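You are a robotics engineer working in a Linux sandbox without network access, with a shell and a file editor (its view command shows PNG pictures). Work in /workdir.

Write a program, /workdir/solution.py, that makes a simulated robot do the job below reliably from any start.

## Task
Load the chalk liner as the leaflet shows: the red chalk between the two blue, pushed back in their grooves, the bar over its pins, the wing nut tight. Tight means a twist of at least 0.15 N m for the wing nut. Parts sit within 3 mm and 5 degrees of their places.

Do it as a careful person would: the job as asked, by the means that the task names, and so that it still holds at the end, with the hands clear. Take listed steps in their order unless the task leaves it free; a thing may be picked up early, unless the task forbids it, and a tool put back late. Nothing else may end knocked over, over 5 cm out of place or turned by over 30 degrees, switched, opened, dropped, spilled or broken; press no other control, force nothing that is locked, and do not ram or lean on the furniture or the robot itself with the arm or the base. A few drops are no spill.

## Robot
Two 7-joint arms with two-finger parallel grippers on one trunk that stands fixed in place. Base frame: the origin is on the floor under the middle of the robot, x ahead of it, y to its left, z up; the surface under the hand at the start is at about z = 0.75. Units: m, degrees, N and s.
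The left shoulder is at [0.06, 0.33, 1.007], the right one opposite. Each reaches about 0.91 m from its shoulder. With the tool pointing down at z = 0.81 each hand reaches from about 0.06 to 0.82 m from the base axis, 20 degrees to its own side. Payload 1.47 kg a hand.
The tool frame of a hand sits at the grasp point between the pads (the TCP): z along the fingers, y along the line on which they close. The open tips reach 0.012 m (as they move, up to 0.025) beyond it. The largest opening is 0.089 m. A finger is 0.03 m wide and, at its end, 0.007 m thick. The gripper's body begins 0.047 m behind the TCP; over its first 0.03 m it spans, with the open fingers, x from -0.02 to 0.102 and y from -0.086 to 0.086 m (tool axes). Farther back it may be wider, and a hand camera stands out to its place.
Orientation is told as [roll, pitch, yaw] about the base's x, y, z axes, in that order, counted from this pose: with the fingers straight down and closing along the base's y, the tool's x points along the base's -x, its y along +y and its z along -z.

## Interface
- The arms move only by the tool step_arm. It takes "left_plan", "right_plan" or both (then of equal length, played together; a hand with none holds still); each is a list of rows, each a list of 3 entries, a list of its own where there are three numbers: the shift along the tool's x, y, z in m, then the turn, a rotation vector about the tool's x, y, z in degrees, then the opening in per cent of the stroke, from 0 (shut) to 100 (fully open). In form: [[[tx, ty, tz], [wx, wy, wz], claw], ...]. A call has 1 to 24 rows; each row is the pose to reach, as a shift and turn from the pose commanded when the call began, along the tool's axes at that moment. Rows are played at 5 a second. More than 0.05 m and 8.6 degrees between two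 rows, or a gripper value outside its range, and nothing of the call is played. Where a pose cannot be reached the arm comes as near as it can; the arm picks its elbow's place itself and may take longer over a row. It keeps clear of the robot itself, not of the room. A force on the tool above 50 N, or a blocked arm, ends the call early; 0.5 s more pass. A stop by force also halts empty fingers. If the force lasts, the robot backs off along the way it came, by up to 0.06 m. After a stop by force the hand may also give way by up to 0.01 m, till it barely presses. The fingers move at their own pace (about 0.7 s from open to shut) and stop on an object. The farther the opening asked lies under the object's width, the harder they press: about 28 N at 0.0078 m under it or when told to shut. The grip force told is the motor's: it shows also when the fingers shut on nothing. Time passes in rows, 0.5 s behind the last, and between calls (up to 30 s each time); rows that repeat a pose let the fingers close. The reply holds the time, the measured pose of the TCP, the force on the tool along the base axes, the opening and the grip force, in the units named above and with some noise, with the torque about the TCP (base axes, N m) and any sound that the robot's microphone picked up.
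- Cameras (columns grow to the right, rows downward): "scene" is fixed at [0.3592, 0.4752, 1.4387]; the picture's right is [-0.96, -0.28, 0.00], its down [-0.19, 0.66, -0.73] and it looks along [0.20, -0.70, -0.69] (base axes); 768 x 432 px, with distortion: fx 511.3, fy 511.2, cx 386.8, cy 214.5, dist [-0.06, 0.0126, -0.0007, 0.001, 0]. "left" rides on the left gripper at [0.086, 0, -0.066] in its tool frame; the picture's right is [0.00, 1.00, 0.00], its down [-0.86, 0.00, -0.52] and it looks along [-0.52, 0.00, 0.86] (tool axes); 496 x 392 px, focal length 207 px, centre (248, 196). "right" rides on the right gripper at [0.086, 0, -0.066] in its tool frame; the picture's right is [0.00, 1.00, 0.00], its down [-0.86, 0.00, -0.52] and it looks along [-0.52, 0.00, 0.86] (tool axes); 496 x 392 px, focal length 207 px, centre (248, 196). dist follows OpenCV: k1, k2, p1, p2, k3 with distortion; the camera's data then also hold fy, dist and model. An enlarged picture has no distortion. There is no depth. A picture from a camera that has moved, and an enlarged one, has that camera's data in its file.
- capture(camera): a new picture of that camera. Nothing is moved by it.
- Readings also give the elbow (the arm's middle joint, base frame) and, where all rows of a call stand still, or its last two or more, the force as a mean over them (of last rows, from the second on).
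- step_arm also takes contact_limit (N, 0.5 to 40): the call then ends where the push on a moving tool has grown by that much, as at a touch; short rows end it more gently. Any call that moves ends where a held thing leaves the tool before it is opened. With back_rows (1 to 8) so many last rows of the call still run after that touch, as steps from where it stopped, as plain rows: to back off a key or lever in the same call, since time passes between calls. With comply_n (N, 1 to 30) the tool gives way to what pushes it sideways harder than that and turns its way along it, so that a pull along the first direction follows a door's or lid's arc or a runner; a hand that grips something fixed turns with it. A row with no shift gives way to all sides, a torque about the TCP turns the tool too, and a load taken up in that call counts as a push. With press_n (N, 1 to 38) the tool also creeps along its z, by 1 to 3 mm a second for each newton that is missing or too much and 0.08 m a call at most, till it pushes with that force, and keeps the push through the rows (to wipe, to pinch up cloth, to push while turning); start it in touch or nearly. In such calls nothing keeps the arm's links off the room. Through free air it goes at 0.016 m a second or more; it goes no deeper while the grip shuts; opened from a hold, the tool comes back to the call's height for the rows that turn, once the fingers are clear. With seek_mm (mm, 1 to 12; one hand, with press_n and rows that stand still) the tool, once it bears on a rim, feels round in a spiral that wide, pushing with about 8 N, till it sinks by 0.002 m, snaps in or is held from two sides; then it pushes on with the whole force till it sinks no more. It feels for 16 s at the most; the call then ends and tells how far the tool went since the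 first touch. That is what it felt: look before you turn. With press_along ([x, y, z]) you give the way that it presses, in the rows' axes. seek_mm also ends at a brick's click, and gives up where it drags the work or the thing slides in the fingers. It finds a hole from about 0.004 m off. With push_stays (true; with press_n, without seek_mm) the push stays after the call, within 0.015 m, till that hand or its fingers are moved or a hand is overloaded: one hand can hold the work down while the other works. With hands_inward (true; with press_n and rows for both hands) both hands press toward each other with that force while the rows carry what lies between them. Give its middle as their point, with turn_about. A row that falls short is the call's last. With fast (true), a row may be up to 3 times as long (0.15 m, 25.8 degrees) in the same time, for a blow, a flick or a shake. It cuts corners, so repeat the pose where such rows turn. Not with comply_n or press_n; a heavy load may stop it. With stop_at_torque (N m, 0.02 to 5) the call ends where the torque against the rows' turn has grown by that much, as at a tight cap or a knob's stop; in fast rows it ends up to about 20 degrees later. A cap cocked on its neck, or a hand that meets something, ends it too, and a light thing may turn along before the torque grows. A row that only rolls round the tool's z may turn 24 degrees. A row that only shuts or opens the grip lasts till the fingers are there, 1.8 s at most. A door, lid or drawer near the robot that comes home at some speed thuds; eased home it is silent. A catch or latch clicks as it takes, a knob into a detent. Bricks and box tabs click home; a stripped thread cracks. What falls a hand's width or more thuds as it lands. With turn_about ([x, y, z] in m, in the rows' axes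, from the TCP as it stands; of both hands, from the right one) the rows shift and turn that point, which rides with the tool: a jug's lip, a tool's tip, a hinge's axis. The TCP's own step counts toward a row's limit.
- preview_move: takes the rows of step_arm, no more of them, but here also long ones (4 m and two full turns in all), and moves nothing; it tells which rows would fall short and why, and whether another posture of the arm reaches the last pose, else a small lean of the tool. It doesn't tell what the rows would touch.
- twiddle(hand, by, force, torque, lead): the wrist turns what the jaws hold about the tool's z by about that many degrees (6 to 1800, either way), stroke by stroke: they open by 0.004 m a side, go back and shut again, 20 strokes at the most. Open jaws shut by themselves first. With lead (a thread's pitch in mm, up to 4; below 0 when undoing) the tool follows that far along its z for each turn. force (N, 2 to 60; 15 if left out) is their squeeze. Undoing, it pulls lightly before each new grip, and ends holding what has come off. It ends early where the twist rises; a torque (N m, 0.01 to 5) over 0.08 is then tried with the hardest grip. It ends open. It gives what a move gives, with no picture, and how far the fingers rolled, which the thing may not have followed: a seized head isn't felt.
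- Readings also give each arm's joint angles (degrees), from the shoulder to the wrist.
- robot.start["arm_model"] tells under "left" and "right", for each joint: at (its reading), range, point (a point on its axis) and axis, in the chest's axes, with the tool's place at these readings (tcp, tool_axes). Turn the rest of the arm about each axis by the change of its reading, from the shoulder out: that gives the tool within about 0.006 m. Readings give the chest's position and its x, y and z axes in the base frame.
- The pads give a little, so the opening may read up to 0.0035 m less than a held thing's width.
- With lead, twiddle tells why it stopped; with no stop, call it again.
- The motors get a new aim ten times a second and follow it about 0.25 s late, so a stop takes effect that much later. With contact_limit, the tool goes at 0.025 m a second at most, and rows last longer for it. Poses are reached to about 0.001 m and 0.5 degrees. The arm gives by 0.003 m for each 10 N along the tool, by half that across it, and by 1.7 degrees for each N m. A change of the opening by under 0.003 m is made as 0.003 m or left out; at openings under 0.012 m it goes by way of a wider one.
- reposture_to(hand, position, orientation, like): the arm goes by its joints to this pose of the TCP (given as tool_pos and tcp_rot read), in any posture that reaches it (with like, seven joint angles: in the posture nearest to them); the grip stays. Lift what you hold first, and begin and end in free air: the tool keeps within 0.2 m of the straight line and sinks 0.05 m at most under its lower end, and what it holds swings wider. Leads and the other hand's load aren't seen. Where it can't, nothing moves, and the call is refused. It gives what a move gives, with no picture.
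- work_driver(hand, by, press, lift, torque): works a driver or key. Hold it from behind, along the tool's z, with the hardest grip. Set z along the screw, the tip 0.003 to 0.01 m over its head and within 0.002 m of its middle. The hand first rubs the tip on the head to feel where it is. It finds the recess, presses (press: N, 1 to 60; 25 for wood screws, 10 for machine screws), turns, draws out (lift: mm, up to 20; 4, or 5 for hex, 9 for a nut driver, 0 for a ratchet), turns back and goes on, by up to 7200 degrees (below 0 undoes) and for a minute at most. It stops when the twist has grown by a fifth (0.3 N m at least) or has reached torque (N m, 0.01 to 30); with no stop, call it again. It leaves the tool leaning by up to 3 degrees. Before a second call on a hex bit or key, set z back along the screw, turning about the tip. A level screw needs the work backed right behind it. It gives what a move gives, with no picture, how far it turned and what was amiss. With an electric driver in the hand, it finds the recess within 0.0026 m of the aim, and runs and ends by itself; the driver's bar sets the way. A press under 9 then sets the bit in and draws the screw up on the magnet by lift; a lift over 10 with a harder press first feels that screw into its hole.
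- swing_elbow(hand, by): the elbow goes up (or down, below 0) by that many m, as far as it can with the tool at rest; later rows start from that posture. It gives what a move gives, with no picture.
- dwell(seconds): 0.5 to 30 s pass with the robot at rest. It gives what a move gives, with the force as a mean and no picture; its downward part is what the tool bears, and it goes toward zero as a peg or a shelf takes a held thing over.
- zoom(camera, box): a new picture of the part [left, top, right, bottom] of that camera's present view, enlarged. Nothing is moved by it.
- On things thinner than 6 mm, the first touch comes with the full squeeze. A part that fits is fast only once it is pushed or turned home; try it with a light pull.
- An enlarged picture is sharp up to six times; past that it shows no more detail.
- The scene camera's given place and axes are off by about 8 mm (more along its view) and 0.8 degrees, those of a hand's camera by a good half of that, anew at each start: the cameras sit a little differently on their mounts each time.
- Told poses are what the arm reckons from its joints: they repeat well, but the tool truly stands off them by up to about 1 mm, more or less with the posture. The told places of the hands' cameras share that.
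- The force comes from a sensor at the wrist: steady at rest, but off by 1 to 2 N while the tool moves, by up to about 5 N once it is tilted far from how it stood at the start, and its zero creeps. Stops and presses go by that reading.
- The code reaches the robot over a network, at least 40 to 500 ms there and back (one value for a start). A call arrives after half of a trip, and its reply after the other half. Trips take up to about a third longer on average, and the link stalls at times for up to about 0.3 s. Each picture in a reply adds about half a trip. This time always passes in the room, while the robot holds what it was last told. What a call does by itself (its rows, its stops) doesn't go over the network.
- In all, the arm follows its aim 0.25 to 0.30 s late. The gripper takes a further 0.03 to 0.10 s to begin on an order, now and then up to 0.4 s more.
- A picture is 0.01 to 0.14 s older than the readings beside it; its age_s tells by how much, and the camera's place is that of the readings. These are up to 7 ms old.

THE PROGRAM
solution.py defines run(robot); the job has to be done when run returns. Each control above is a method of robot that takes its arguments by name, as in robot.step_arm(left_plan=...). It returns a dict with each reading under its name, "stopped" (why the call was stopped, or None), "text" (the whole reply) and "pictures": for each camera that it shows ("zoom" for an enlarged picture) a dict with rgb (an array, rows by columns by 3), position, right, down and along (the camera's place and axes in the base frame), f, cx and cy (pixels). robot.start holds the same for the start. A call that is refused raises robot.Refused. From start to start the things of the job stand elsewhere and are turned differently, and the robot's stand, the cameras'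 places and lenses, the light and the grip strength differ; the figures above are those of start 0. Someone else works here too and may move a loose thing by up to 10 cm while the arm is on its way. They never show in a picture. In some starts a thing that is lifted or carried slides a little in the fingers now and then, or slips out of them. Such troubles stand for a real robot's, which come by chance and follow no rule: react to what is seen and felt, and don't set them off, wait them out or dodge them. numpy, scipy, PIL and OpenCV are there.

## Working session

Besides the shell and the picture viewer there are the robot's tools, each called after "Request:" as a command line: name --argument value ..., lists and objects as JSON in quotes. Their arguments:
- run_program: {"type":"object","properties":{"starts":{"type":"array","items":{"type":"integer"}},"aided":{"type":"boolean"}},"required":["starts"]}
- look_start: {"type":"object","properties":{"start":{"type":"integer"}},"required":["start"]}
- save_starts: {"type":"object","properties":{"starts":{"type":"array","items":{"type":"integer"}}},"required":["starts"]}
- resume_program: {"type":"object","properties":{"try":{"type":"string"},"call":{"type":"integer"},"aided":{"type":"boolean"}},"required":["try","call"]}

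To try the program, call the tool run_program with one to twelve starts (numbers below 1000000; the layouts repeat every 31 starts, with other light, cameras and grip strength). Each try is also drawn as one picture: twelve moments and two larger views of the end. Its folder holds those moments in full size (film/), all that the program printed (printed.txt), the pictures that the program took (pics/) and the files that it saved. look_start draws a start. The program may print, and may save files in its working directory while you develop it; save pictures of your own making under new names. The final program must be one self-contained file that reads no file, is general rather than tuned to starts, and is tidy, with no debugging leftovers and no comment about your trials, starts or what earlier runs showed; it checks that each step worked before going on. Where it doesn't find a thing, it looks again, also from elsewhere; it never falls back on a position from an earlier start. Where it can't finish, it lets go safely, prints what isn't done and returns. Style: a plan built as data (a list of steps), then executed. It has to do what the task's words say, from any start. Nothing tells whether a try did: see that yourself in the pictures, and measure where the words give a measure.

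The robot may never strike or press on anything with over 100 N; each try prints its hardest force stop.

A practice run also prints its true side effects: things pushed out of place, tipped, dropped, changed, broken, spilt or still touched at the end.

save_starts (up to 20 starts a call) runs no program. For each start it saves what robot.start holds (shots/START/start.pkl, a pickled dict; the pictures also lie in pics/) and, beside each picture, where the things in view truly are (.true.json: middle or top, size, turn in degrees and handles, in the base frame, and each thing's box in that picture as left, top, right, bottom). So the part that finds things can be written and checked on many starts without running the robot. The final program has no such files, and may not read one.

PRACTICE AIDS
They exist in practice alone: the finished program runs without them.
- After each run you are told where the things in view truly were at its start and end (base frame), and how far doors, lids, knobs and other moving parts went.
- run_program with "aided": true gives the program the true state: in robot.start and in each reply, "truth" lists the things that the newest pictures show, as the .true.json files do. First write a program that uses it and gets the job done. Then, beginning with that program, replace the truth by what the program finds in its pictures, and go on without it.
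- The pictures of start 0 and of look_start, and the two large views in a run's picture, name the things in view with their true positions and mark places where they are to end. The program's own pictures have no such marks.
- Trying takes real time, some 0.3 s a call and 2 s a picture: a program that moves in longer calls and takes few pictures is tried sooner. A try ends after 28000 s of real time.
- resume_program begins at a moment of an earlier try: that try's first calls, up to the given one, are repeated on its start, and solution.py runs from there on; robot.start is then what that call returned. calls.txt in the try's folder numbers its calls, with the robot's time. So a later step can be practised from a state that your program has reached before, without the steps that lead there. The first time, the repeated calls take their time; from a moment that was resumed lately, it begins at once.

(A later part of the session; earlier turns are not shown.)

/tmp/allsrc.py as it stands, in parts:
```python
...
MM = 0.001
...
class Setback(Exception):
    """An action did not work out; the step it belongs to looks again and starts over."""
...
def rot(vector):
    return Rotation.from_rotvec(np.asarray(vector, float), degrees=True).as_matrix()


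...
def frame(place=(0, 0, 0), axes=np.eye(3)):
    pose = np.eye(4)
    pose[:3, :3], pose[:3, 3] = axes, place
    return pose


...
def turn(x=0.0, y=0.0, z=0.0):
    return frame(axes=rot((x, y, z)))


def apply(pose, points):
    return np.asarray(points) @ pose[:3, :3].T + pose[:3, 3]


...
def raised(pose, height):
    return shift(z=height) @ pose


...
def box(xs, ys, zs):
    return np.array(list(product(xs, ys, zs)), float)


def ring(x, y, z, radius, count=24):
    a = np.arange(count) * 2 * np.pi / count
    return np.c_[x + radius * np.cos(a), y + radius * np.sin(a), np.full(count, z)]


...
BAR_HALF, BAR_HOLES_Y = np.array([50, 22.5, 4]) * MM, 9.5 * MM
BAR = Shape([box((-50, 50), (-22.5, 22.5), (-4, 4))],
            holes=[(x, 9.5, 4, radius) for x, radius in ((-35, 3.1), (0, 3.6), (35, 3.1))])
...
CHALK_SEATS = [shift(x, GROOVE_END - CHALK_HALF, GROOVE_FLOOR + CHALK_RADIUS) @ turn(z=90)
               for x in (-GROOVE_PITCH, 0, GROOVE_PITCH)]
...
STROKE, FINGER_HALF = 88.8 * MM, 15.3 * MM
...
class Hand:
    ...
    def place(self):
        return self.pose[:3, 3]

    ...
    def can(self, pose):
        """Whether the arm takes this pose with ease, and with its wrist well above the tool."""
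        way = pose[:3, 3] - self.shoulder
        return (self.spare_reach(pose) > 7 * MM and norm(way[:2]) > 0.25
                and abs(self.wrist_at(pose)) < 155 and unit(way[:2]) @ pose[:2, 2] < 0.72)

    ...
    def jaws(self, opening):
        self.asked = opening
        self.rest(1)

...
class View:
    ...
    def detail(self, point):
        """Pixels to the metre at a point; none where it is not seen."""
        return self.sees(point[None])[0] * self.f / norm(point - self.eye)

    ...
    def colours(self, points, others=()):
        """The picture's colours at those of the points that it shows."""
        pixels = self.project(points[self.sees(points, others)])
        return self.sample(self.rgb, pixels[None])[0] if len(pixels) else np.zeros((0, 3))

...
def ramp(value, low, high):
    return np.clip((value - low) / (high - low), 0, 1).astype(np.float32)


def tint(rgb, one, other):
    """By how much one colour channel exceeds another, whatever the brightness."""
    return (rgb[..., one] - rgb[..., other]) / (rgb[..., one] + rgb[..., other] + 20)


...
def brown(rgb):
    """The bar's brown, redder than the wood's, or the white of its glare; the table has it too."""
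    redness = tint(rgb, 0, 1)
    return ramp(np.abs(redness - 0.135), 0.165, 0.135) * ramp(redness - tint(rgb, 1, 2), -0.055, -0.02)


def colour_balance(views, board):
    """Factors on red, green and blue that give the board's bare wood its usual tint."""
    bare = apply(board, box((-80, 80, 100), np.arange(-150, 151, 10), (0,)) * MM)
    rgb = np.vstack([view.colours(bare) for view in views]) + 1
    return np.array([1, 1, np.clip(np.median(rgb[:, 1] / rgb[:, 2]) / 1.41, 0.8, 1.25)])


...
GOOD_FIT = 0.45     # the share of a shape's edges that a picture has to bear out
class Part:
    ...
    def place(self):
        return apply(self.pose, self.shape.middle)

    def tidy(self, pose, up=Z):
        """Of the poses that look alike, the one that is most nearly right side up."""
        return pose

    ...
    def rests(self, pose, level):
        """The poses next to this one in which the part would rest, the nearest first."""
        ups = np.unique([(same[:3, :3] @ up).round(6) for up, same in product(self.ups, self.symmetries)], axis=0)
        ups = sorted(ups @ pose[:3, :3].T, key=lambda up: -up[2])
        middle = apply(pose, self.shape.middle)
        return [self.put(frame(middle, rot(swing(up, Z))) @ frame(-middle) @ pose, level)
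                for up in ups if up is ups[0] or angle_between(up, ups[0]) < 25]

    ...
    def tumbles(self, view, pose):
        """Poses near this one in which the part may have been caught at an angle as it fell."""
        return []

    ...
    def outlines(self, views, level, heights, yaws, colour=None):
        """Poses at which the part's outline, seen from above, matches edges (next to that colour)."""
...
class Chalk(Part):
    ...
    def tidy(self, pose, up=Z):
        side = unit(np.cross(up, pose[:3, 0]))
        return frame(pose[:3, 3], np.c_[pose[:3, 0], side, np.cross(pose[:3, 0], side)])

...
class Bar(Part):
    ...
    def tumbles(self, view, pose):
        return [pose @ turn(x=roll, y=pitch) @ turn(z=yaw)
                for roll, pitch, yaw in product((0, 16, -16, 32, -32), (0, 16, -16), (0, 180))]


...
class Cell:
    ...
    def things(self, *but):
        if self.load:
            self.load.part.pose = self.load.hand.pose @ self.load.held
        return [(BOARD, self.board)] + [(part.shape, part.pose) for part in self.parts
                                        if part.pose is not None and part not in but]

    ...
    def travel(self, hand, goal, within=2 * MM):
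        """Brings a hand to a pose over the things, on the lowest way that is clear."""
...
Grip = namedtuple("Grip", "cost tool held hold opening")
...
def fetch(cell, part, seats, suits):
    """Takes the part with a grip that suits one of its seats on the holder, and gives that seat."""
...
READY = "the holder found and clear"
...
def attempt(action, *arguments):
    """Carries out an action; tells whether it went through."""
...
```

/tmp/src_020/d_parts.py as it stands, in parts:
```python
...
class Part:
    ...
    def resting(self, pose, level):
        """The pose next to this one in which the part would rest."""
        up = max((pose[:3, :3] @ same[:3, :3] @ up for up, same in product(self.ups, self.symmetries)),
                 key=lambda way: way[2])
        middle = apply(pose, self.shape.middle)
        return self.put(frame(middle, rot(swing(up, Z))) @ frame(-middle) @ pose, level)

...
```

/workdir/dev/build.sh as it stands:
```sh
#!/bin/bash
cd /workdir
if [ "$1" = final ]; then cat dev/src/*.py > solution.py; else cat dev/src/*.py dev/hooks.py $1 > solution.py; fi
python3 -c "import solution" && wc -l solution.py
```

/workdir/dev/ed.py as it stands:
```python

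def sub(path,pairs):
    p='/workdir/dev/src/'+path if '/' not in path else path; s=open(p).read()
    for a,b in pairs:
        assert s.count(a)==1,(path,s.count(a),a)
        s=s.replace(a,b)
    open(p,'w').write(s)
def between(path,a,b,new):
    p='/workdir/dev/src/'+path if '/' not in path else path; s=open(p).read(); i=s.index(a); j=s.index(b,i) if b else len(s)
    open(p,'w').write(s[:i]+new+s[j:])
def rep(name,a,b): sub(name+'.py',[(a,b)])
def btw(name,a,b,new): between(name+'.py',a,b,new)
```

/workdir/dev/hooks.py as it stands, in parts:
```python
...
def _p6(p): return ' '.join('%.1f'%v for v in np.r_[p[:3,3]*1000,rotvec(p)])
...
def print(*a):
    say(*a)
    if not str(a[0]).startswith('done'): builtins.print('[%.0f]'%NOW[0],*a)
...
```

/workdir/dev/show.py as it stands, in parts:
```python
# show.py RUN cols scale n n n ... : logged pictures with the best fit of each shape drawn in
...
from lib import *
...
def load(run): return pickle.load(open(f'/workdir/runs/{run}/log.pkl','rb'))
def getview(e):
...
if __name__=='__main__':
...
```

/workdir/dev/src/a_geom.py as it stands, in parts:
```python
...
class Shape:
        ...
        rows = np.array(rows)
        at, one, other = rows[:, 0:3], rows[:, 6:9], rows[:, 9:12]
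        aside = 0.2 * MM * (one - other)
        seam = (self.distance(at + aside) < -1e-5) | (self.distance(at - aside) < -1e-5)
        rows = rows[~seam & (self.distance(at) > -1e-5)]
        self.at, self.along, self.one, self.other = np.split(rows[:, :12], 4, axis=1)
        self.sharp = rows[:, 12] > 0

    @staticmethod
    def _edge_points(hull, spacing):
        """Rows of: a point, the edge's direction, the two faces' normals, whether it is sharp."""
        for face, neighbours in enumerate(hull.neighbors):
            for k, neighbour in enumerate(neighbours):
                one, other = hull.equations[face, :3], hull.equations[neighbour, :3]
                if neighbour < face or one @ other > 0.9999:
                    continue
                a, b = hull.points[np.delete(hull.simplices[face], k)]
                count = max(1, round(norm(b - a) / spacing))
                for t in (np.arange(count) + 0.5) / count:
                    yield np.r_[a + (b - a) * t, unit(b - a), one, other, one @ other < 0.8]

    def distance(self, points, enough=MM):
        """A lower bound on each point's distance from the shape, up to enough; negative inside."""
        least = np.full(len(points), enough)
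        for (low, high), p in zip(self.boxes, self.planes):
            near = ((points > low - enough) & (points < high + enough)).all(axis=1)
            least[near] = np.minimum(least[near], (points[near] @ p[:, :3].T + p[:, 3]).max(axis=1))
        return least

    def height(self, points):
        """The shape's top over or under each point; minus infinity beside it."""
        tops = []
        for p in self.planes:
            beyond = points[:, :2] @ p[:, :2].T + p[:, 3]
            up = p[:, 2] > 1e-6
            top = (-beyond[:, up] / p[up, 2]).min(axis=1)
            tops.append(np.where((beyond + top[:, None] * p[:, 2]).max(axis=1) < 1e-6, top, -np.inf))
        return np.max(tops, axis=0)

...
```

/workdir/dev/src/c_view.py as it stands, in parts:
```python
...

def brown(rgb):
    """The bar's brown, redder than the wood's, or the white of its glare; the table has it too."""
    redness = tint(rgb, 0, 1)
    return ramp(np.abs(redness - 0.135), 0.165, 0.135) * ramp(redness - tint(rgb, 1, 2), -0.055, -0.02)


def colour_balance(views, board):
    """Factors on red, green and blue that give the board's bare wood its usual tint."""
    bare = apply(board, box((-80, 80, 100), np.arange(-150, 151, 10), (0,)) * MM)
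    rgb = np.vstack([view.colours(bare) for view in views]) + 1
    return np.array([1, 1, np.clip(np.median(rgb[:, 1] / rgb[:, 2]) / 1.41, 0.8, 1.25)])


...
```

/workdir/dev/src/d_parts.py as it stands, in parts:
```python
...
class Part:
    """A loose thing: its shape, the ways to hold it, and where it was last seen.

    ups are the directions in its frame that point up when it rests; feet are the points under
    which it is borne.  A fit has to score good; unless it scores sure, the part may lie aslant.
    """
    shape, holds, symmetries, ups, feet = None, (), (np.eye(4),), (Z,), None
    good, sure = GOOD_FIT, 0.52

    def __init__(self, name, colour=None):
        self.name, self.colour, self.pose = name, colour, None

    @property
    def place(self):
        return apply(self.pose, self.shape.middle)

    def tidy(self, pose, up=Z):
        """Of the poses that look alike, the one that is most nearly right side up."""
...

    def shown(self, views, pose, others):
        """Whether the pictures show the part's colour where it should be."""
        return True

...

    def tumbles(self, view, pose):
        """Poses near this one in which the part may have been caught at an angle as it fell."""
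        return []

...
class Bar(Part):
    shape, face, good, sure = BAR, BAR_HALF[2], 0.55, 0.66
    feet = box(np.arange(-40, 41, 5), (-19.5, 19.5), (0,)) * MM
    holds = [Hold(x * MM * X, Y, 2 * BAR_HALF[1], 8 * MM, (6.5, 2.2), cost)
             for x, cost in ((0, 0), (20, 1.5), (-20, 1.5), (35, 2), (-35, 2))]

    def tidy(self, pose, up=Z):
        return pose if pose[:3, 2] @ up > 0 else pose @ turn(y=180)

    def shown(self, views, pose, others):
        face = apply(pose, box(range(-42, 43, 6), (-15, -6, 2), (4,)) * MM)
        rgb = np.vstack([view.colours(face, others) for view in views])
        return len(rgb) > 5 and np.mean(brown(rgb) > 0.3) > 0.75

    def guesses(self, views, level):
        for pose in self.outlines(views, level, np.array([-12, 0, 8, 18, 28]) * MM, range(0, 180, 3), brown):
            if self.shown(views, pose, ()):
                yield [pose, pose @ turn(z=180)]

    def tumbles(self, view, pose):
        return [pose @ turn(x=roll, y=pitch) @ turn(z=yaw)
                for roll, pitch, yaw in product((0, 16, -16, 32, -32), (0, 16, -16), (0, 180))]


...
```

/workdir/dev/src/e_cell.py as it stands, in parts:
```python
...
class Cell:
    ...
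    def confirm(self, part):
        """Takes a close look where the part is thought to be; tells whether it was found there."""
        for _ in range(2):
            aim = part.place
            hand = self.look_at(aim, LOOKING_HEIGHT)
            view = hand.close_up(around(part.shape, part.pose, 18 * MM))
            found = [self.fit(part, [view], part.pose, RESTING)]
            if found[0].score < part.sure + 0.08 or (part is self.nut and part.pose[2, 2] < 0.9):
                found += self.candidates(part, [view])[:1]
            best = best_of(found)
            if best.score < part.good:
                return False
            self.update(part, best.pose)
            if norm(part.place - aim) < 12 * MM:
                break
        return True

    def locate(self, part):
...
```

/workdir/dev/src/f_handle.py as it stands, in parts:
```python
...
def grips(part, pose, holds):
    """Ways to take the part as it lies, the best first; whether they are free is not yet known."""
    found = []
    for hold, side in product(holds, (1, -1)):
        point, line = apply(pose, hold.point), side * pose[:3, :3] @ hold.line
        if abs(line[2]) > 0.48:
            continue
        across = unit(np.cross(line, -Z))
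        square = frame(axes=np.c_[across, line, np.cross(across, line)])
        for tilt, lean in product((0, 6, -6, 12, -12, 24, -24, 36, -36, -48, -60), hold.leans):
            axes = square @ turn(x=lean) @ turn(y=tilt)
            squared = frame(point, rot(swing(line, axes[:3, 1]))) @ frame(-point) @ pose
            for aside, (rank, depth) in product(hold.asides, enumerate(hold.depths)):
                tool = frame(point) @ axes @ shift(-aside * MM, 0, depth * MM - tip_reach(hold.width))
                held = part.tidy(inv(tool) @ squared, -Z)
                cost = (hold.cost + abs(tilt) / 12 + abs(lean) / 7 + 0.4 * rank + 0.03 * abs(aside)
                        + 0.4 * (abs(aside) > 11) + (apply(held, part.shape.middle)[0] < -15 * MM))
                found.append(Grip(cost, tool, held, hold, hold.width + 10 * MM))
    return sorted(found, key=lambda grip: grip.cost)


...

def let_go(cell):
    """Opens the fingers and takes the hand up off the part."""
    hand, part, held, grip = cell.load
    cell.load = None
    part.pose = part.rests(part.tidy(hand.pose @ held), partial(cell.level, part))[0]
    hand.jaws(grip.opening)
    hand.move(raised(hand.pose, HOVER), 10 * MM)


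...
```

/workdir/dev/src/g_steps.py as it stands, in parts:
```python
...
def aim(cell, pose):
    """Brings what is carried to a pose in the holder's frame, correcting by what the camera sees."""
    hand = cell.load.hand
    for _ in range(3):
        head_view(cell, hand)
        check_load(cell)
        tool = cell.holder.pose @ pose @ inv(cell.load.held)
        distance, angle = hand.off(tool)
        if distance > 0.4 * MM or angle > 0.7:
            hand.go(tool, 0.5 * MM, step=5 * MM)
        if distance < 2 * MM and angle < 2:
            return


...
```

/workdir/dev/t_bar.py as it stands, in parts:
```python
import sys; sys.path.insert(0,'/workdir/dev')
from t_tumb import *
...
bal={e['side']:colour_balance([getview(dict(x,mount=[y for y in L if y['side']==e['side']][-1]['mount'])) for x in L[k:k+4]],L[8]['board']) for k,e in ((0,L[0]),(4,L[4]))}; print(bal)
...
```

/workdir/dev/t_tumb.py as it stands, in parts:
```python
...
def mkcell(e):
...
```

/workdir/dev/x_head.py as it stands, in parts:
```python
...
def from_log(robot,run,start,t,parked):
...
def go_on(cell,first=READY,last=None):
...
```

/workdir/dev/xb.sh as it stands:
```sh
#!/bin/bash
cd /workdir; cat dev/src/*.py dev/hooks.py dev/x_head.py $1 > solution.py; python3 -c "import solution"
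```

```bash
cd /workdir; cat > /tmp/e.py <<'E'
import sys; sys.path.insert(0,'/workdir/dev')
from ed import *
btw('c_view','def brown(rgb):','def colour_balance(','''def brown(rgb):
    """The bar's brown, redder than the wood's, or the white of its glare; the table has it too."""
    redness, yellowness = tint(rgb, 0, 1), tint(rgb, 1, 2)
    return (ramp(np.abs(redness - 0.135), 0.165, 0.135) * ramp(redness - yellowness, -0.055, -0.02)
            * ramp(yellowness, -0.025, -0.005))


''')
btw('d_parts','''    def shown(self, views, pose, others):
        face =''','''    def tumbles(self, view, pose):
        return [pose @ turn(x=roll''','''    @staticmethod
    def is_brown(view, pose, others, share):
        """Whether at least that share of the bar's face is in sight, and brown."""
        face = apply(pose, box(range(-42, 43, 6), (-15, -6, 2), (4,)) * MM)
        rgb = view.colours(face, others)
        return len(rgb) > share * len(face) and np.mean(brown(rgb) > 0.3) > 0.75

    def shown(self, views, pose, others):
        """Its face has to be brown, and each hole that is in sight has to stand out from it."""
        view = max(views, key=lambda view: view.detail(pose[:3, 3]))
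        for x in (-35, 0, 35):
            hole, rim = (np.log(view.colours(apply(pose, ring(x, 9.5, 4, radius) * MM), others).sum(axis=1) + 30)
                         for radius in (1.8, 5.5))
            if min(len(hole), len(rim)) > 18 and np.percentile(np.abs(hole - np.median(rim)), 85) < 0.06:
                return False
        return any(self.is_brown(view, pose, others, 0.25) for view in views)

    def guesses(self, views, level):
        for pose in self.outlines(views, level, np.array([-12, 0, 8, 18, 28]) * MM, range(0, 180, 3), brown):
            if any(self.is_brown(view, pose, (), 0.6) for view in views):
                yield [pose, pose @ turn(z=180)]

''')
rep('e_cell','''        for _ in range(2):
            aim = part.place''','''        for _ in range(3):
            aim = part.place''')
rep('e_cell','''            if norm(part.place - aim) < 12 * MM:
                break
        return True
''','''            if norm(part.place - aim) < 12 * MM:
                return True
        return False
''')
rep('g_steps','''    cell.load = None
    for hand in cell.hands:
        if hand.place[2] < TABLE''','''    cell.load = None
    if load:
        load.part.pose = resting(cell, load.part, load.hand.pose @ load.held)
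    for hand in cell.hands:
        if hand.place[2] < TABLE''')
rep('f_handle','''def let_go(cell):''','''def resting(cell, part, pose):
    """Where the part would come to rest under this pose."""
    return part.rests(part.tidy(pose), partial(cell.level, part))[0]


def let_go(cell):''')
rep('f_handle','''part.rests(part.tidy(hand.pose @ held), partial(cell.level, part))[0]''','''resting(cell, part, hand.pose @ held)''')
E
python3 /tmp/e.py; dev/build.sh
cat > /tmp/d2.py <<'E'
import sys,glob; sys.path.insert(0,'/workdir/dev')
from t_tumb import *
tot=0
for r in sorted(glob.glob('/workdir/runs/0[45][0-9]_start*/log.pkl')):
    run=r.split('/')[-2]
    if run<'049': continue
    L=load(run); out=[]
    try: bal={e['side']:colour_balance([getview(dict(x,mount=[y for y in L if y['side']==e['side']][-1]['mount'])) for x in L[k:k+4]],L[8]['board']) for k,e in ((0,L[0]),(4,L[4]))} if L[0]['t']<60 else {}
    except Exception: continue
    for n,e in enumerate(L):
        fs=[f for f in e['fits'] if f[0]=='BAR']
        if not fs: continue
        f=max(fs,key=lambda f:f[4])
        if f[4]<0.58: continue
        c=mkcell(e); v=getview(e); v.rgb*=bal.get(e['side'],1); tot+=1
        out.append((n,c.bar.shown([v],c.bar.tidy(f[3]),c.things(c.bar))))
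    if run[:3]=='056': print('056 accepted',[n for n,s in out if s])
    elif not all(s for n,s in out): print(run,[n for n,s in out if not s])
print(tot)
E
python3 /tmp/d2.py; sed -i 's/^bal=\(.*\); print(bal)/bal=\1 if L[0]["t"]<60 else dict(left=1,right=1)/' dev/t_bar.py; python3 dev/t_bar.py 056_start46 4 5 6 7 8 10 11 13
```

```text
2146 solution.py
055_start44 [67, 104]
056 accepted [0, 1, 2, 3, 4]
431
4 left f 407 2.8s [('0.00', 153, array([660., 337., 765.,   6.,  -1.,  92.]))]
5 left f 463 12.1s [('0.00', 239, array([735., 321., 790.,  -2.,  -8.,   1.])), ('0.00', 177, array([764., 314., 787.,  -3.,   8.,   0.]))]
6 left f 365 5.1s [('0.82', 262, array([678.,  33., 794., -30.,   2.,  -9.])), ('0.00', 250, array([668.,  40., 787.,  -0.,  -1., 170.]))]
7 left f 363 10.1s [('0.00', 198, array([665.,  55., 783.,   0.,  -0., 170.])), ('0.00', 198, array([665.,  55., 784.,   0.,  -0., 170.]))]
8 left f 363 9.7s [('0.00', 197, array([665.,  55., 783.,   0.,  -0., 171.])), ('0.00', 197, array([665.,  55., 783.,   0.,  -0., 171.]))]
10 left f 420 0.9s []
11 left f 415 1.0s []
13 left f 387 3.4s [('0.86', 262, array([677.,  34., 793., -29.,   3.,  -9.]))]
```

```bash
cd /workdir; cat > /tmp/e.py <<'E'
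import sys; sys.path.insert(0,'/workdir/dev')
from ed import *
rep('f_handle','if abs(line[2]) > 0.48:','if abs(line[2]) > part.steepest:')
rep('d_parts','''    good, sure = GOOD_FIT, 0.52
''','''    good, sure = GOOD_FIT, 0.52
    steepest = 0.48     # the sine of the steepest closing line by which it can be taken
''')
rep('d_parts','shape, face, good, sure = BAR, BAR_HALF[2], 0.55, 0.66','shape, face, good, sure, steepest = BAR, BAR_HALF[2], 0.55, 0.66, 0.7')
rep('f_handle','''                found.append(Grip(cost, tool, held, hold, hold.width + 10 * MM))''','''                found.append(Grip(cost, tool, held, hold, hold.width + (10 + 16 * (abs(line[2]) > 0.48)) * MM))''') if False else None
E
python3 /tmp/e.py; dev/xb.sh dev/x13.py
```

```text
(no output)
```

Request:
resume_program --try "055_start46" --call 145 --aided true

```text
start 46: the program ran to its end; ended at 937 s after 470 calls; force stops 0; side effects: none; picture: runs/057_start46/film.png
truly, at the start (base frame, m): blue chalk middle [0.676, -0.185, 0.775], turned -90.0 degrees; red chalk middle [0.631, -0.185, 0.775], turned -90.0 degrees; blue chalk middle [0.721, -0.185, 0.775], turned -90.0 degrees; clamp bar middle [0.67, 0.22, 0.774], turned 180.0 degrees; wing nut middle [0.765, 0.22, 0.771], turned -90.0 degrees; cleaning drawer middle [0.463, -0.7, 0.637], slid to 0.0 (shut 0.0, open 0.27)
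truly, at the end (base frame, m): blue chalk middle [0.623, -0.025, 0.778], turned 71.0 degrees; red chalk middle [0.657, -0.037, 0.778], turned 70.0 degrees; blue chalk middle [0.69, -0.048, 0.778], turned 70.0 degrees; clamp bar middle [0.514, 0.176, 0.754], turned 163.0 degrees; wing nut middle [0.765, 0.22, 0.771], turned -90.0 degrees; liner holder middle [0.683, 0.039, 0.781], turned 161.0 degrees; liner parts board middle [0.695, 0.02, 0.764], turned -90.0 degrees; liner leaflet middle [0.924, 0.032, 0.883], turned -88.0 degrees; stationery drawer middle [0.464, 0.1, 0.637], slid to 0.0 (shut 0.0, open 0.27); index card middle [0.76, 0.42, 0.751], turned -87.0 degrees; document envelope middle [1.094, -0.184, 0.935], turned -88.0 degrees; white-clipped folder middle [0.845, -0.445, 0.763], turned -98.0 degrees; manila folder middle [0.829, -0.458, 0.757], turned -97.0 degrees; document envelope middle [1.118, -0.183, 0.93], turned -88.0 degrees; white-clipped folder cover middle [0.839, -0.458, 0.766], turned to -0.0 degrees (shut 0.0, open 182.0); magazine file middle [1.134, -0.182, 0.942], turned -88.0 degrees
truly, parts that move: cleaning drawer slides from 0 (shut) to 270 (open) mm: 0 at the start, 0 to 0 on the way, 0 at the end; stationery drawer slides from 0 (shut) to 270 (open) mm: 0 at the start, 0 to 0 on the way, 0 at the end; white-clipped folder cover turns from 0 (shut) to 182 (open) degrees: -0 at the start, -0 to -0 on the way, -0 at the end; manila folder cover turns from 0 (shut) to 182 (open) degrees: -0 at the start, -0 to -0 on the way, -0 at the end; navy folder cover turns from 0 (shut) to 182 (open) degrees: -0 at the start, -0 to -0 on the way, -0 at the end
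[270] DROP 0 [  1.  27. -18.]
[272]   setback: dropped
[288]   bar at 2.2 6.5 30.1 -29.2 3.0 -10.3
[323]   recovered in 52 -159.2 60.9 -8.8 0.0 0.0 -0.3
[395]   setback: the right hand falls short of its pose
[408]   bar at -159.7 150.5 -8.7 0.0 0.0 -3.7
[417]   recovered in 22 -162.1 147.9 -8.6 0.1 0.1 -3.2
[444] DROP 2 [26. -2.  2.]
[446]   setback: dropped
[451]   bar at 30.4 -29.3 31.4 20.8 5.0 9.3
[495]   recovered in 49 -161.2 58.5 -8.6 0.1 0.1 0.7
[514] DROP 3 [-38.  16.   2.]
[516]   setback: dropped
[522]   bar at -59.2 22.8 10.0 -1.7 -12.1 24.5
[560]   recovered in 45 -160.3 58.0 -9.0 0.2 -0.0 0.7
[581] DROP 4 [-14.  18. -10.]
[582]   setback: dropped
[589]   bar at -37.5 25.6 14.0 2.1 -12.5 -4.2
[627]   recovered in 44 -160.8 57.9 -9.0 0.2 -0.0 0.4
[648] DROP 5 [ -4. -18.  -5.]
[650]   setback: dropped
[654]   bar at -3.5 -40.4 23.7 0.1 0.1 -4.5
[751]   recovered in 101 -174.5 6.8 -8.5 0.2 0.2 18.9
[771] DROP 6 [-24. -11.  13.]
[772]   setback: dropped
[779]   bar at -34.2 -40.6 24.0 0.1 0.3 -1.8
[817]   recovered in 45 -173.2 7.4 -9.3 0.2 -0.1 18.8
[840] DROP 7 [-18.   2.  24.]
[842]   setback: dropped
[851]   bar at -22.5 -26.6 33.9 18.6 -8.4 15.6
[889]   recovered in 48 -174.4 6.7 -8.4 0.1 0.2 18.5
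[915]   setback: the right hand falls short of its pose
[927]   bar at -204.1 92.4 -8.2 0.1 0.2 2.1
[937]   recovered in 22 -204.0 92.6 -8.2 0.1 0.2 2.1
```

```bash
cd /workdir; awk -F'[][]' '($2>322 && $2<410) || ($2>648 && $2<755) || ($2>888 && $2<930)' runs/057_start46/trace.txt | grep -v "on_holder\|done:\|== seat_chalk\|see blue\|see red" | cut -c1-230
```

```text
[ 323.2]   see holder #14 score 0.80 n 656 moved [ 0.1 -0.1 -0.1] at 674.3 25.0 763.3 -0.0 -0.0 0.2
[ 323.2]   recovered in 52 -159.2 60.9 -8.8 0.0 0.0 -0.3
[ 323.2] == drop ()
[ 325.5]   confirm bar #15 True best 0.87 514.7 84.9 753.6 -0.8 0.1 0.1
[ 325.5] scoop bar
[ 325.5] rake bar
[ 351.3]   see bar #16 True score 0.82 n 212 moved [0.2 0.1 0.3] at 514.9 85.0 753.9 0.1 -0.1 -0.6
[ 356.2] STOP right stopped in row 7 (right hand): the force on the tool changed by as much as was asked; the commanded pose now l at [530.7  93.5 785. ] F [-0.4 -0.7  0. ] M [ 0.12 -0.04  0.04]
[ 361.2]   raked right 490.9 93.8 815.5 -179.0 -0.0 -19.0 [ 11.  40.  43. 101. -48.  49.  77.]
[ 366.6]   confirm bar #18 True best 0.96 510.9 85.5 754.2 -0.1 -0.0 -0.5
[ 366.6] pick bar right cost 0.40 w 45.0 tool [510.9  85.6 775.2] z [-0. -0. -1.] x [-1.    0.01  0.  ] held -0.0 -0.0 21.0 -0.0 180.0 0.0 [ 10.  40.  47.  93. -32.  61.  86.]
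[ 374.9]   see bar #19 True score 0.93 n 234 moved [0.3 0.3 0. ] at 511.2 85.8 754.2 -0.1 0.0 -0.4
[ 379.8]   see bar #20 True score 0.92 n 234 moved [ 0.1 -0.1 -0.2] at 511.4 85.6 754.0 -0.0 -0.1 -0.4
[ 383.4]   held #21 -0.8 0.0 21.4 0.1 179.7 -0.7 score ['0.87', '0.87'] w 44.7 [  -2.   65.   68.   86.  -62.   72. -105.]
[ 390.6] SHORT right hand out of reach, approached as far as the arm can: row 4 (row 4: the arm is stretched; short by 0.007 m and 0.0 degrees) [15.9, 75.8, 61.7, 23.9, -59.1, 92.6, -139.5]
[ 393.6] SHORT right hand out of reach, approached as far as the arm can: row 2 (row 2: the arm is stretched; short by 0.014 m and 0.0 degrees) [18.4, 76.4, 51.4, 20.9, -49.5, 90.1, -141.8]
[ 394.6] SHORT right hand out of reach, approached as far as the arm can: row 1 (row 1: the arm is stretched; short by 0.012 m and 1.0 degrees) [18.4, 76.2, 50.4, 21.6, -48.8, 89.7, -141.5]
[ 394.6]   setback: the right hand falls short of its pose
[ 394.6] == make_safe ()
[ 396.2] SHORT right hand out of reach, approached as far as the arm can: row 3 (row 3: the arm is stretched; short by 0.007 m and 0.0 degrees) [18.8, 72.8, 41.5, 23.8, -39.9, 88.8, -142.1]
[ 404.8] STOP right stopped in row 14 (right hand): the force on the tool changed by as much as was asked; the commanded pose now  at [513.  175.1 776.3] F [-0.1  0.   0. ] M [-0.03  0.06  0.  ]
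[ 407.6]   bar at -159.7 150.5 -8.7 0.0 0.0 -3.7
[ 407.6] == ready_holder ()
[ 648.3] DROP 5 [ -4. -18.  -5.]
[ 649.7]   setback: dropped
[ 649.7] == make_safe ()
[ 653.6]   confirm bar #74 True best 0.75 671.4 -14.5 787.4 -0.1 0.1 -4.8
[ 653.6]   bar at -3.5 -40.4 23.7 0.1 0.1 -4.5
[ 653.6] == ready_holder ()
[ 656.0]   confirm holder #75 True best 0.73 675.5 25.9 763.1 -0.0 -0.0 -0.3
[ 657.9]   see holder #76 score 0.69 n 432 moved [-0.1  0.5  0.3] at 675.4 26.4 763.3 -0.2 -0.1 -0.4
[ 657.9]   see bar #76 True score 0.76 n 261 moved [-0.4 -0.3  0.2] at 671.2 -14.2 787.5 -0.2 -0.0 -4.8
[ 659.8]   confirm bar #77 True best 0.75 671.4 -14.3 787.4 -0.1 0.0 -4.8
[ 661.3]   see holder #78 score 0.72 n 442 moved [ 0.2 -0.4  0.1] at 675.6 26.0 763.4 -0.2 -0.3 -0.4
[ 661.3]   see bar #78 True score 0.78 n 262 moved [-0.1  0.1  0.2] at 671.3 -14.6 787.7 0.1 0.1 -4.9
[ 661.3] scoop bar
[ 661.3] pick bar right cost 4.06 w 69.6 tool [665.7 -12.5 802.7] z [-0. -0. -1.] x [-0.94  0.34  0.  ] held -6.0 0.0 15.1 -23.7 -178.4 0.1 [ 23.  53.   0.  52.  -0.  75. -97.]
[ 676.6]   see bar #79 True score 0.89 n 234 moved [ 0.5  0.  -0.2] at 671.8 -14.6 787.4 0.1 0.1 -4.8
[ 682.7]   see bar #80 True score 0.89 n 234 moved [-0.2 -0.1  0. ] at 671.6 -14.7 787.5 0.2 -0.0 -4.8
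[ 696.6] STOP right stopped in row 17 (right hand): the force on the tool changed by as much as was asked; the commanded pose now  at [666.1 -12.5 806.8] F [0.  0.1 0.1] M [ 0.   -0.04 -0.01]
[ 701.3]   see holder #81 score 0.67 n 486 moved [ 1.6 -4.9 -0. ] at 677.2 21.1 763.4 -0.2 -0.1 -19.6
[ 701.3]   see bar #81 True score 0.85 n 203 moved [12.7 -1.8 -0.1] at 673.0 -17.8 787.6 0.6 0.1 -19.5
[ 703.1]   confirm bar #82 True best 0.83 673.1 -17.7 787.7 0.1 -0.0 -19.4
[ 704.8]   see holder #83 score 0.72 n 488 moved [-0.1  0.1  0. ] at 677.1 21.2 763.4 -0.1 -0.1 -19.6
[ 704.8]   see bar #83 True score 0.84 n 203 moved [-0.2 -0.2 -0.1] at 672.8 -17.8 787.5 0.0 0.0 -19.5
[ 704.8] pick bar right cost 3.21 w 45.0 tool [713.5 -32.2 809.5] z [ 0.1  -0.03 -0.99] x [-0.94  0.33 -0.1 ] held 45.3 0.0 17.4 0.0 -174.0 -0.0 [  22.   54.    4.   50.   -3.   76. -115.]
[ 709.1]   see bar #84 True score 0.80 n 203 moved [ 0.7 -0.1  0.3] at 673.5 -17.9 787.8 0.0 -0.1 -19.5
[ 714.1]   see bar #85 True score 0.84 n 203 moved [-0.4  0.  -0.4] at 673.1 -17.9 787.4 0.1 0.1 -19.5
[ 717.9]   held #86 46.8 -0.0 18.3 -0.1 -174.3 0.0 score ['0.86', '0.86'] w 44.7 [  23.   59.    6.   52.  -10.   65. -132.]
[ 717.9] put_down 514.7 85.4 754.4 0.0 0.0 0.0 tool z [ 0.1 -0.  -1. ] x [-1.   0.  -0.1] wrist_at -125
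[ 723.3]   held #87 46.6 0.0 18.6 0.0 -174.5 0.1 score ['0.89', '0.89'] w 44.7 [  33.   43.   10.   85.  -14.   49. -131.]
[ 727.1] STOP right stopped in row 6 (right hand): the force on the tool changed by as much as was asked; the commanded pose now l at [559.1  85.6 777.2] F [ 0.2 -0.2 -0.3] M [ 0.06 -0.05 -0.02]
[ 733.0]   see holder #88 score 0.78 n 657 moved [0.1 0.2 0. ] at 677.1 21.5 763.4 -0.2 -0.2 -19.5
[ 733.0] push_back blue chalk 0.0032430899132116497
[ 747.1]   see holder #89 score 0.76 n 632 moved [-0.1  0.9  0.1] at 677.1 22.3 763.5 -0.1 -0.1 -19.0
[ 748.9]   see holder #90 score 0.76 n 635 moved [ 0.2 -0.1  0. ] at 677.3 22.2 763.5 -0.2 -0.1 -19.0
[ 750.7]   see holder #91 score 0.79 n 637 moved [-0.2  0.2  0. ] at 677.1 22.4 763.5 -0.2 -0.2 -19.0
[ 750.7]   recovered in 101 -174.5 6.8 -8.5 0.2 0.2 18.9
[ 750.7] == drop ()
[ 753.1]   confirm bar #92 True best 0.97 514.6 85.9 754.2 0.1 -0.0 0.0
[ 753.1] pick bar right cost 0.40 w 45.0 tool [514.6  85.8 775.2] z [-0.  0. -1.] x [-1. -0.  0.] held 0.0 -0.0 21.0 -0.0 180.0 0.0 [  32.   39.   10.   80.   -7.   61. -117.]
[ 889.4]   see holder #123 score 0.77 n 631 moved [ 0.1  0.3 -0.1] at 677.4 22.4 763.4 -0.1 -0.2 -19.0
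[ 889.4]   recovered in 48 -174.4 6.7 -8.4 0.1 0.2 18.5
[ 889.4] == drop ()
[ 891.8]   confirm bar #124 True best 0.97 514.9 85.4 754.1 0.1 0.1 -0.5
[ 891.8] pick bar right cost 0.40 w 45.0 tool [514.9  85.3 775.2] z [ 0.  0. -1.] x [-1.    0.01  0.  ] held -0.0 0.0 21.0 -0.0 -179.9 0.0 [  31.   40.   11.   80.   -8.   61. -117.]
[ 895.6]   see bar #125 True score 0.92 n 234 moved [-0.   0.1 -0.2] at 514.9 85.4 753.9 -0.1 0.0 -0.5
[ 901.6]   see bar #126 True score 0.92 n 234 moved [ 0.1 -0.1  0.1] at 515.0 85.3 754.0 -0.1 -0.1 -0.5
[ 905.3]   held #127 -0.5 0.0 21.5 0.0 179.8 0.1 score ['0.90', '0.90'] w 44.7 [  30.   41.   16.   90.  -13.   51. -129.]
[ 912.5] SHORT right hand out of reach, approached as far as the arm can: row 5 (row 5: the arm is stretched; short by 0.007 m and 0.0 degrees) [25.6, 70.8, 7.7, 23.7, -7.2, 85.3, -134.5]
[ 913.4] SHORT right hand out of reach, approached as far as the arm can: row 1 (row 1: the arm is stretched; short by 0.009 m and 0.0 degrees) [25.5, 71.0, 7.8, 23.9, -7.2, 85.2, -134.5]
[ 914.6] SHORT right hand out of reach, approached as far as the arm can: row 1 (row 1: the arm is stretched; short by 0.007 m and 0.0 degrees) [25.6, 71.7, 7.6, 23.3, -7.1, 84.9, -134.6]
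[ 914.6]   setback: the right hand falls short of its pose
[ 914.6] == make_safe ()
[ 915.9] SHORT right hand out of reach, approached as far as the arm can: row 3 (row 3: the arm is stretched; short by 0.008 m and 0.0 degrees) [25.6, 70.8, 7.3, 22.6, -6.8, 86.6, -134.7]
[ 923.9] STOP right stopped in row 13 (right hand): the force on the tool changed by as much as was asked; the commanded pose now  at [513.7 176.2 776.1] F [-0.3  0.   0.4] M [-0.01 -0.05 -0.01]
[ 926.6]   bar at -204.1 92.4 -8.2 0.1 0.2 2.1
[ 926.6] == ready_holder ()
```

```bash
cd /workdir; cat > /tmp/e.py <<'E'
import sys; sys.path.insert(0,'/workdir/dev')
from ed import *
rep('d_parts','8 * MM, (6.5, 2.2), cost)','8 * MM, (6.5, 2.2, 1.4), cost)')
rep('d_parts','(35, 2), (-35, 2))]','(42, 2), (-42, 2))]')
E
python3 /tmp/e.py
cat > dev/x14.py <<'E'
SEED=2
def _run(robot):
    cell=from_log(robot,'055_start46',15,243.7,['left'])
    cell.right.asked=STROKE; rnd=np.random.default_rng(SEED)
    for k in range(9):
        g=k%3; chalk=cell.chalks[g]
        def drop():
            seat=fetch(cell, chalk, [CHALK_SEATS[g] @ end for end in chalk.symmetries], lambda grip: grip.cost < 3)
            hand=cell.load.hand
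            for _ in range(50):
                off=rnd.uniform((-45,-90,-60,25),(45,-10,60,45))
                goal=cell.holder.pose@frame(np.r_[off[0]*MM,off[1]*MM,seat[2,3]+off[3]*MM],rot(Z*off[2])@seat[:3,:3])
                if hand.can(raised(goal@inv(cell.load.held),0.03)): break
            cell.travel(hand, goal@inv(cell.load.held)); print('DROP',k,chalk.name,off.round())
            hand.jaws(25*MM); raise Setback('dropped')
        attempt(drop); t=NOW[0]; attempt(make_safe,cell)
        if chalk.pose is not None: print('  at',_p6(inv(cell.holder.pose)@chalk.pose))
        go_on(cell,READY,"a blue chalk back in the near groove")
        print('  recovered in %.0f'%(NOW[0]-t), attempt(check_chalks,cell))
E
dev/xb.sh dev/x14.py
```

```text
(no output)
```

Request:
resume_program --try "055_start46" --call 145 --aided true

```text
start 46: the program ran to its end; ended at 3337 s after 1347 calls; force stops 0; side effects: none; picture: runs/058_start46/film.png
truly, at the start (base frame, m): blue chalk middle [0.676, -0.185, 0.775], turned -90.0 degrees; red chalk middle [0.631, -0.185, 0.775], turned -90.0 degrees; blue chalk middle [0.721, -0.185, 0.775], turned -90.0 degrees; clamp bar middle [0.67, 0.22, 0.774], turned 180.0 degrees; wing nut middle [0.765, 0.22, 0.771], turned -90.0 degrees; cleaning drawer middle [0.463, -0.7, 0.637], slid to 0.0 (shut 0.0, open 0.27)
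truly, at the end (base frame, m): blue chalk middle [0.71, -0.037, 0.778], turned -91.0 degrees; red chalk middle [0.676, -0.037, 0.778], turned -89.0 degrees; blue chalk middle [0.64, -0.037, 0.778], turned 90.0 degrees; clamp bar middle [0.67, 0.219, 0.774], turned 179.0 degrees; wing nut middle [0.765, 0.218, 0.771], turned -91.0 degrees; liner holder middle [0.675, 0.043, 0.781], turned -180.0 degrees; liner parts board middle [0.694, 0.018, 0.764], turned -91.0 degrees; liner leaflet middle [0.924, 0.032, 0.883], turned -88.0 degrees; stationery drawer middle [0.464, 0.1, 0.637], slid to 0.0 (shut 0.0, open 0.27); index card middle [0.76, 0.42, 0.751], turned -87.0 degrees; white-clipped folder middle [0.845, -0.445, 0.763], turned -98.0 degrees; manila folder middle [0.829, -0.458, 0.757], turned -97.0 degrees; document envelope middle [1.094, -0.184, 0.935], turned -88.0 degrees; white-clipped folder cover middle [0.839, -0.458, 0.766], turned to -0.0 degrees (shut 0.0, open 182.0); manila folder cover middle [0.826, -0.471, 0.759], turned to -0.0 degrees (shut 0.0, open 182.0)
truly, parts that move: cleaning drawer slides from 0 (shut) to 270 (open) mm: 0 at the start, 0 to 0 on the way, 0 at the end; stationery drawer slides from 0 (shut) to 270 (open) mm: 0 at the start, 0 to 0 on the way, 0 at the end; white-clipped folder cover turns from 0 (shut) to 182 (open) degrees: -0 at the start, -0 to -0 on the way, -0 at the end; manila folder cover turns from 0 (shut) to 182 (open) degrees: -0 at the start, -0 to -0 on the way, -0 at the end; navy folder cover turns from 0 (shut) to 182 (open) degrees: -0 at the start, -0 to -0 on the way, -0 at the end
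s where no hand can take it
[2014]   setback: the blue chalk lies where no hand can take it
[2049]   setback: the blue chalk lies where no hand can take it
[2049] NOT DONE ['a blue chalk back in the far groove', 'the red chalk back in the middle groove', 'a blue chalk back in the near groove', 'the bar over its pins', 'the chalks still right back', 'the wing nut on its thread', 'the chalks not shaken out', 'the wing nut run down', 'the chalks right back before they are clamped', 'the wing nut tight', 'every part seen in its place', 'the hands clear']
[2049]   setback: the blue chalk is not back in its groove
[2049]   recovered in 303 False
[2097] DROP 7 red chalk [-14. -49.  47.  41.]
[2098]   setback: dropped
[2127]   at 14.6 -172.8 3.6 -0.2 0.2 -169.9
[2171]   setback: the holder is no longer where it was
[2239]   setback: the blue chalk does not lie in its groove
[2310]   setback: the fingers met something on their way down
[2388]   setback: the red chalk does not go into its groove
[2473]   setback: the red chalk does not go into its groove
[2524]   setback: the red chalk does not go into its groove
[2570]   setback: the red chalk does not go into its groove
[2617]   setback: the red chalk does not go into its groove
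[2664]   setback: the red chalk does not go into its groove
[2711]   setback: the red chalk does not go into its groove
[2761]   setback: the red chalk does not go into its groove
[2774] NOT DONE ['the red chalk back in the middle groove', 'a blue chalk back in the near groove', 'the bar over its pins', 'the chalks still right back', 'the wing nut on its thread', 'the chalks not shaken out', 'the wing nut run down', 'the chalks right back before they are clamped', 'the wing nut tight', 'every part seen in its place', 'the hands clear']
[2774]   setback: the blue chalk is not back in its groove
[2774]   recovered in 676 False
[2796] DROP 8 blue chalk [-16. -16.  -3.  39.]
[2798]   setback: dropped
[2813]   at -0.2 -95.7 14.6 0.2 -0.2 89.5
[2902]   setback: the red chalk does not go into its groove
[2948]   setback: the red chalk does not go into its groove
[2994]   setback: the red chalk does not go into its groove
[3044]   setback: the red chalk does not go into its groove
[3092]   setback: the red chalk does not go into its groove
[3139]   setback: the red chalk does not go into its groove
[3186]   setback: the red chalk does not go into its groove
[3235]   setback: the red chalk does not go into its groove
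[3337]   recovered in 535 True
```

```bash
cd /workdir; grep -v "NOT DONE" runs/058_start46/printed.txt | cut -c1-130 | uniq -f1 -c | head -70
```

```text
      1 [261] DROP 0 blue chalk [-21. -66.  38.  27.]
      1 [262]   setback: dropped
      1 [266]   at -31.4 -76.6 15.1 15.2 -10.1 112.3
      1 [325]   recovered in 59 True
      1 [343] DROP 1 red chalk [  9. -32. -37.  26.]
      1 [344]   setback: dropped
      1 [347]   at 8.6 -32.4 21.1 -0.1 0.2 -127.7
      1 [392]   recovered in 44 True
      1 [409] DROP 2 blue chalk [-20. -37.   7.  28.]
      1 [411]   setback: dropped
      1 [414]   at -20.0 -38.9 21.0 0.1 0.2 -82.4
      9 [418]   setback: the blue chalk lies where no hand can take it
      1 [721]   setback: the blue chalk is not back in its groove
      1 [721]   recovered in 277 False
      1 [739] DROP 3 blue chalk [ -6. -36.  -9.  38.]
      1 [740]   setback: dropped
      1 [775]   at 2.6 -39.2 21.0 0.2 -0.2 120.1
      9 [778]   setback: the blue chalk lies where no hand can take it
      1 [1048]   setback: the blue chalk is not back in its groove
      1 [1048]   recovered in 308 False
      1 [1098]   setback: the red chalk is no longer where it was
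      1 [1100]   at 0.1 -61.2 15.1 -0.1 -0.3 -91.0
      9 [1106]   setback: the blue chalk lies where no hand can take it
      1 [1377]   setback: the blue chalk is not back in its groove
      1 [1377]   recovered in 278 False
      1 [1409]   setback: the blue chalk lies where no hand can take it
      1 [1409]   at -18.8 -39.6 21.1 0.0 0.1 -79.0
      9 [1442]   setback: the blue chalk lies where no hand can take it
      1 [1713]   setback: the blue chalk is not back in its groove
      1 [1713]   recovered in 305 False
      1 [1745]   setback: the blue chalk lies where no hand can take it
      1 [1745]   at 4.0 -37.9 21.1 0.0 -0.1 118.9
      9 [1777]   setback: the blue chalk lies where no hand can take it
      1 [2049]   setback: the blue chalk is not back in its groove
      1 [2049]   recovered in 303 False
      1 [2097] DROP 7 red chalk [-14. -49.  47.  41.]
      1 [2098]   setback: dropped
      1 [2127]   at 14.6 -172.8 3.6 -0.2 0.2 -169.9
      1 [2171]   setback: the holder is no longer where it was
      1 [2239]   setback: the blue chalk does not lie in its groove
      1 [2310]   setback: the fingers met something on their way down
      8 [2388]   setback: the red chalk does not go into its groove
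      1 [2774]   setback: the blue chalk is not back in its groove
      1 [2774]   recovered in 676 False
      1 [2796] DROP 8 blue chalk [-16. -16.  -3.  39.]
      1 [2798]   setback: dropped
      1 [2813]   at -0.2 -95.7 14.6 0.2 -0.2 89.5
      8 [2902]   setback: the red chalk does not go into its groove
      1 [3337]   recovered in 535 True
```

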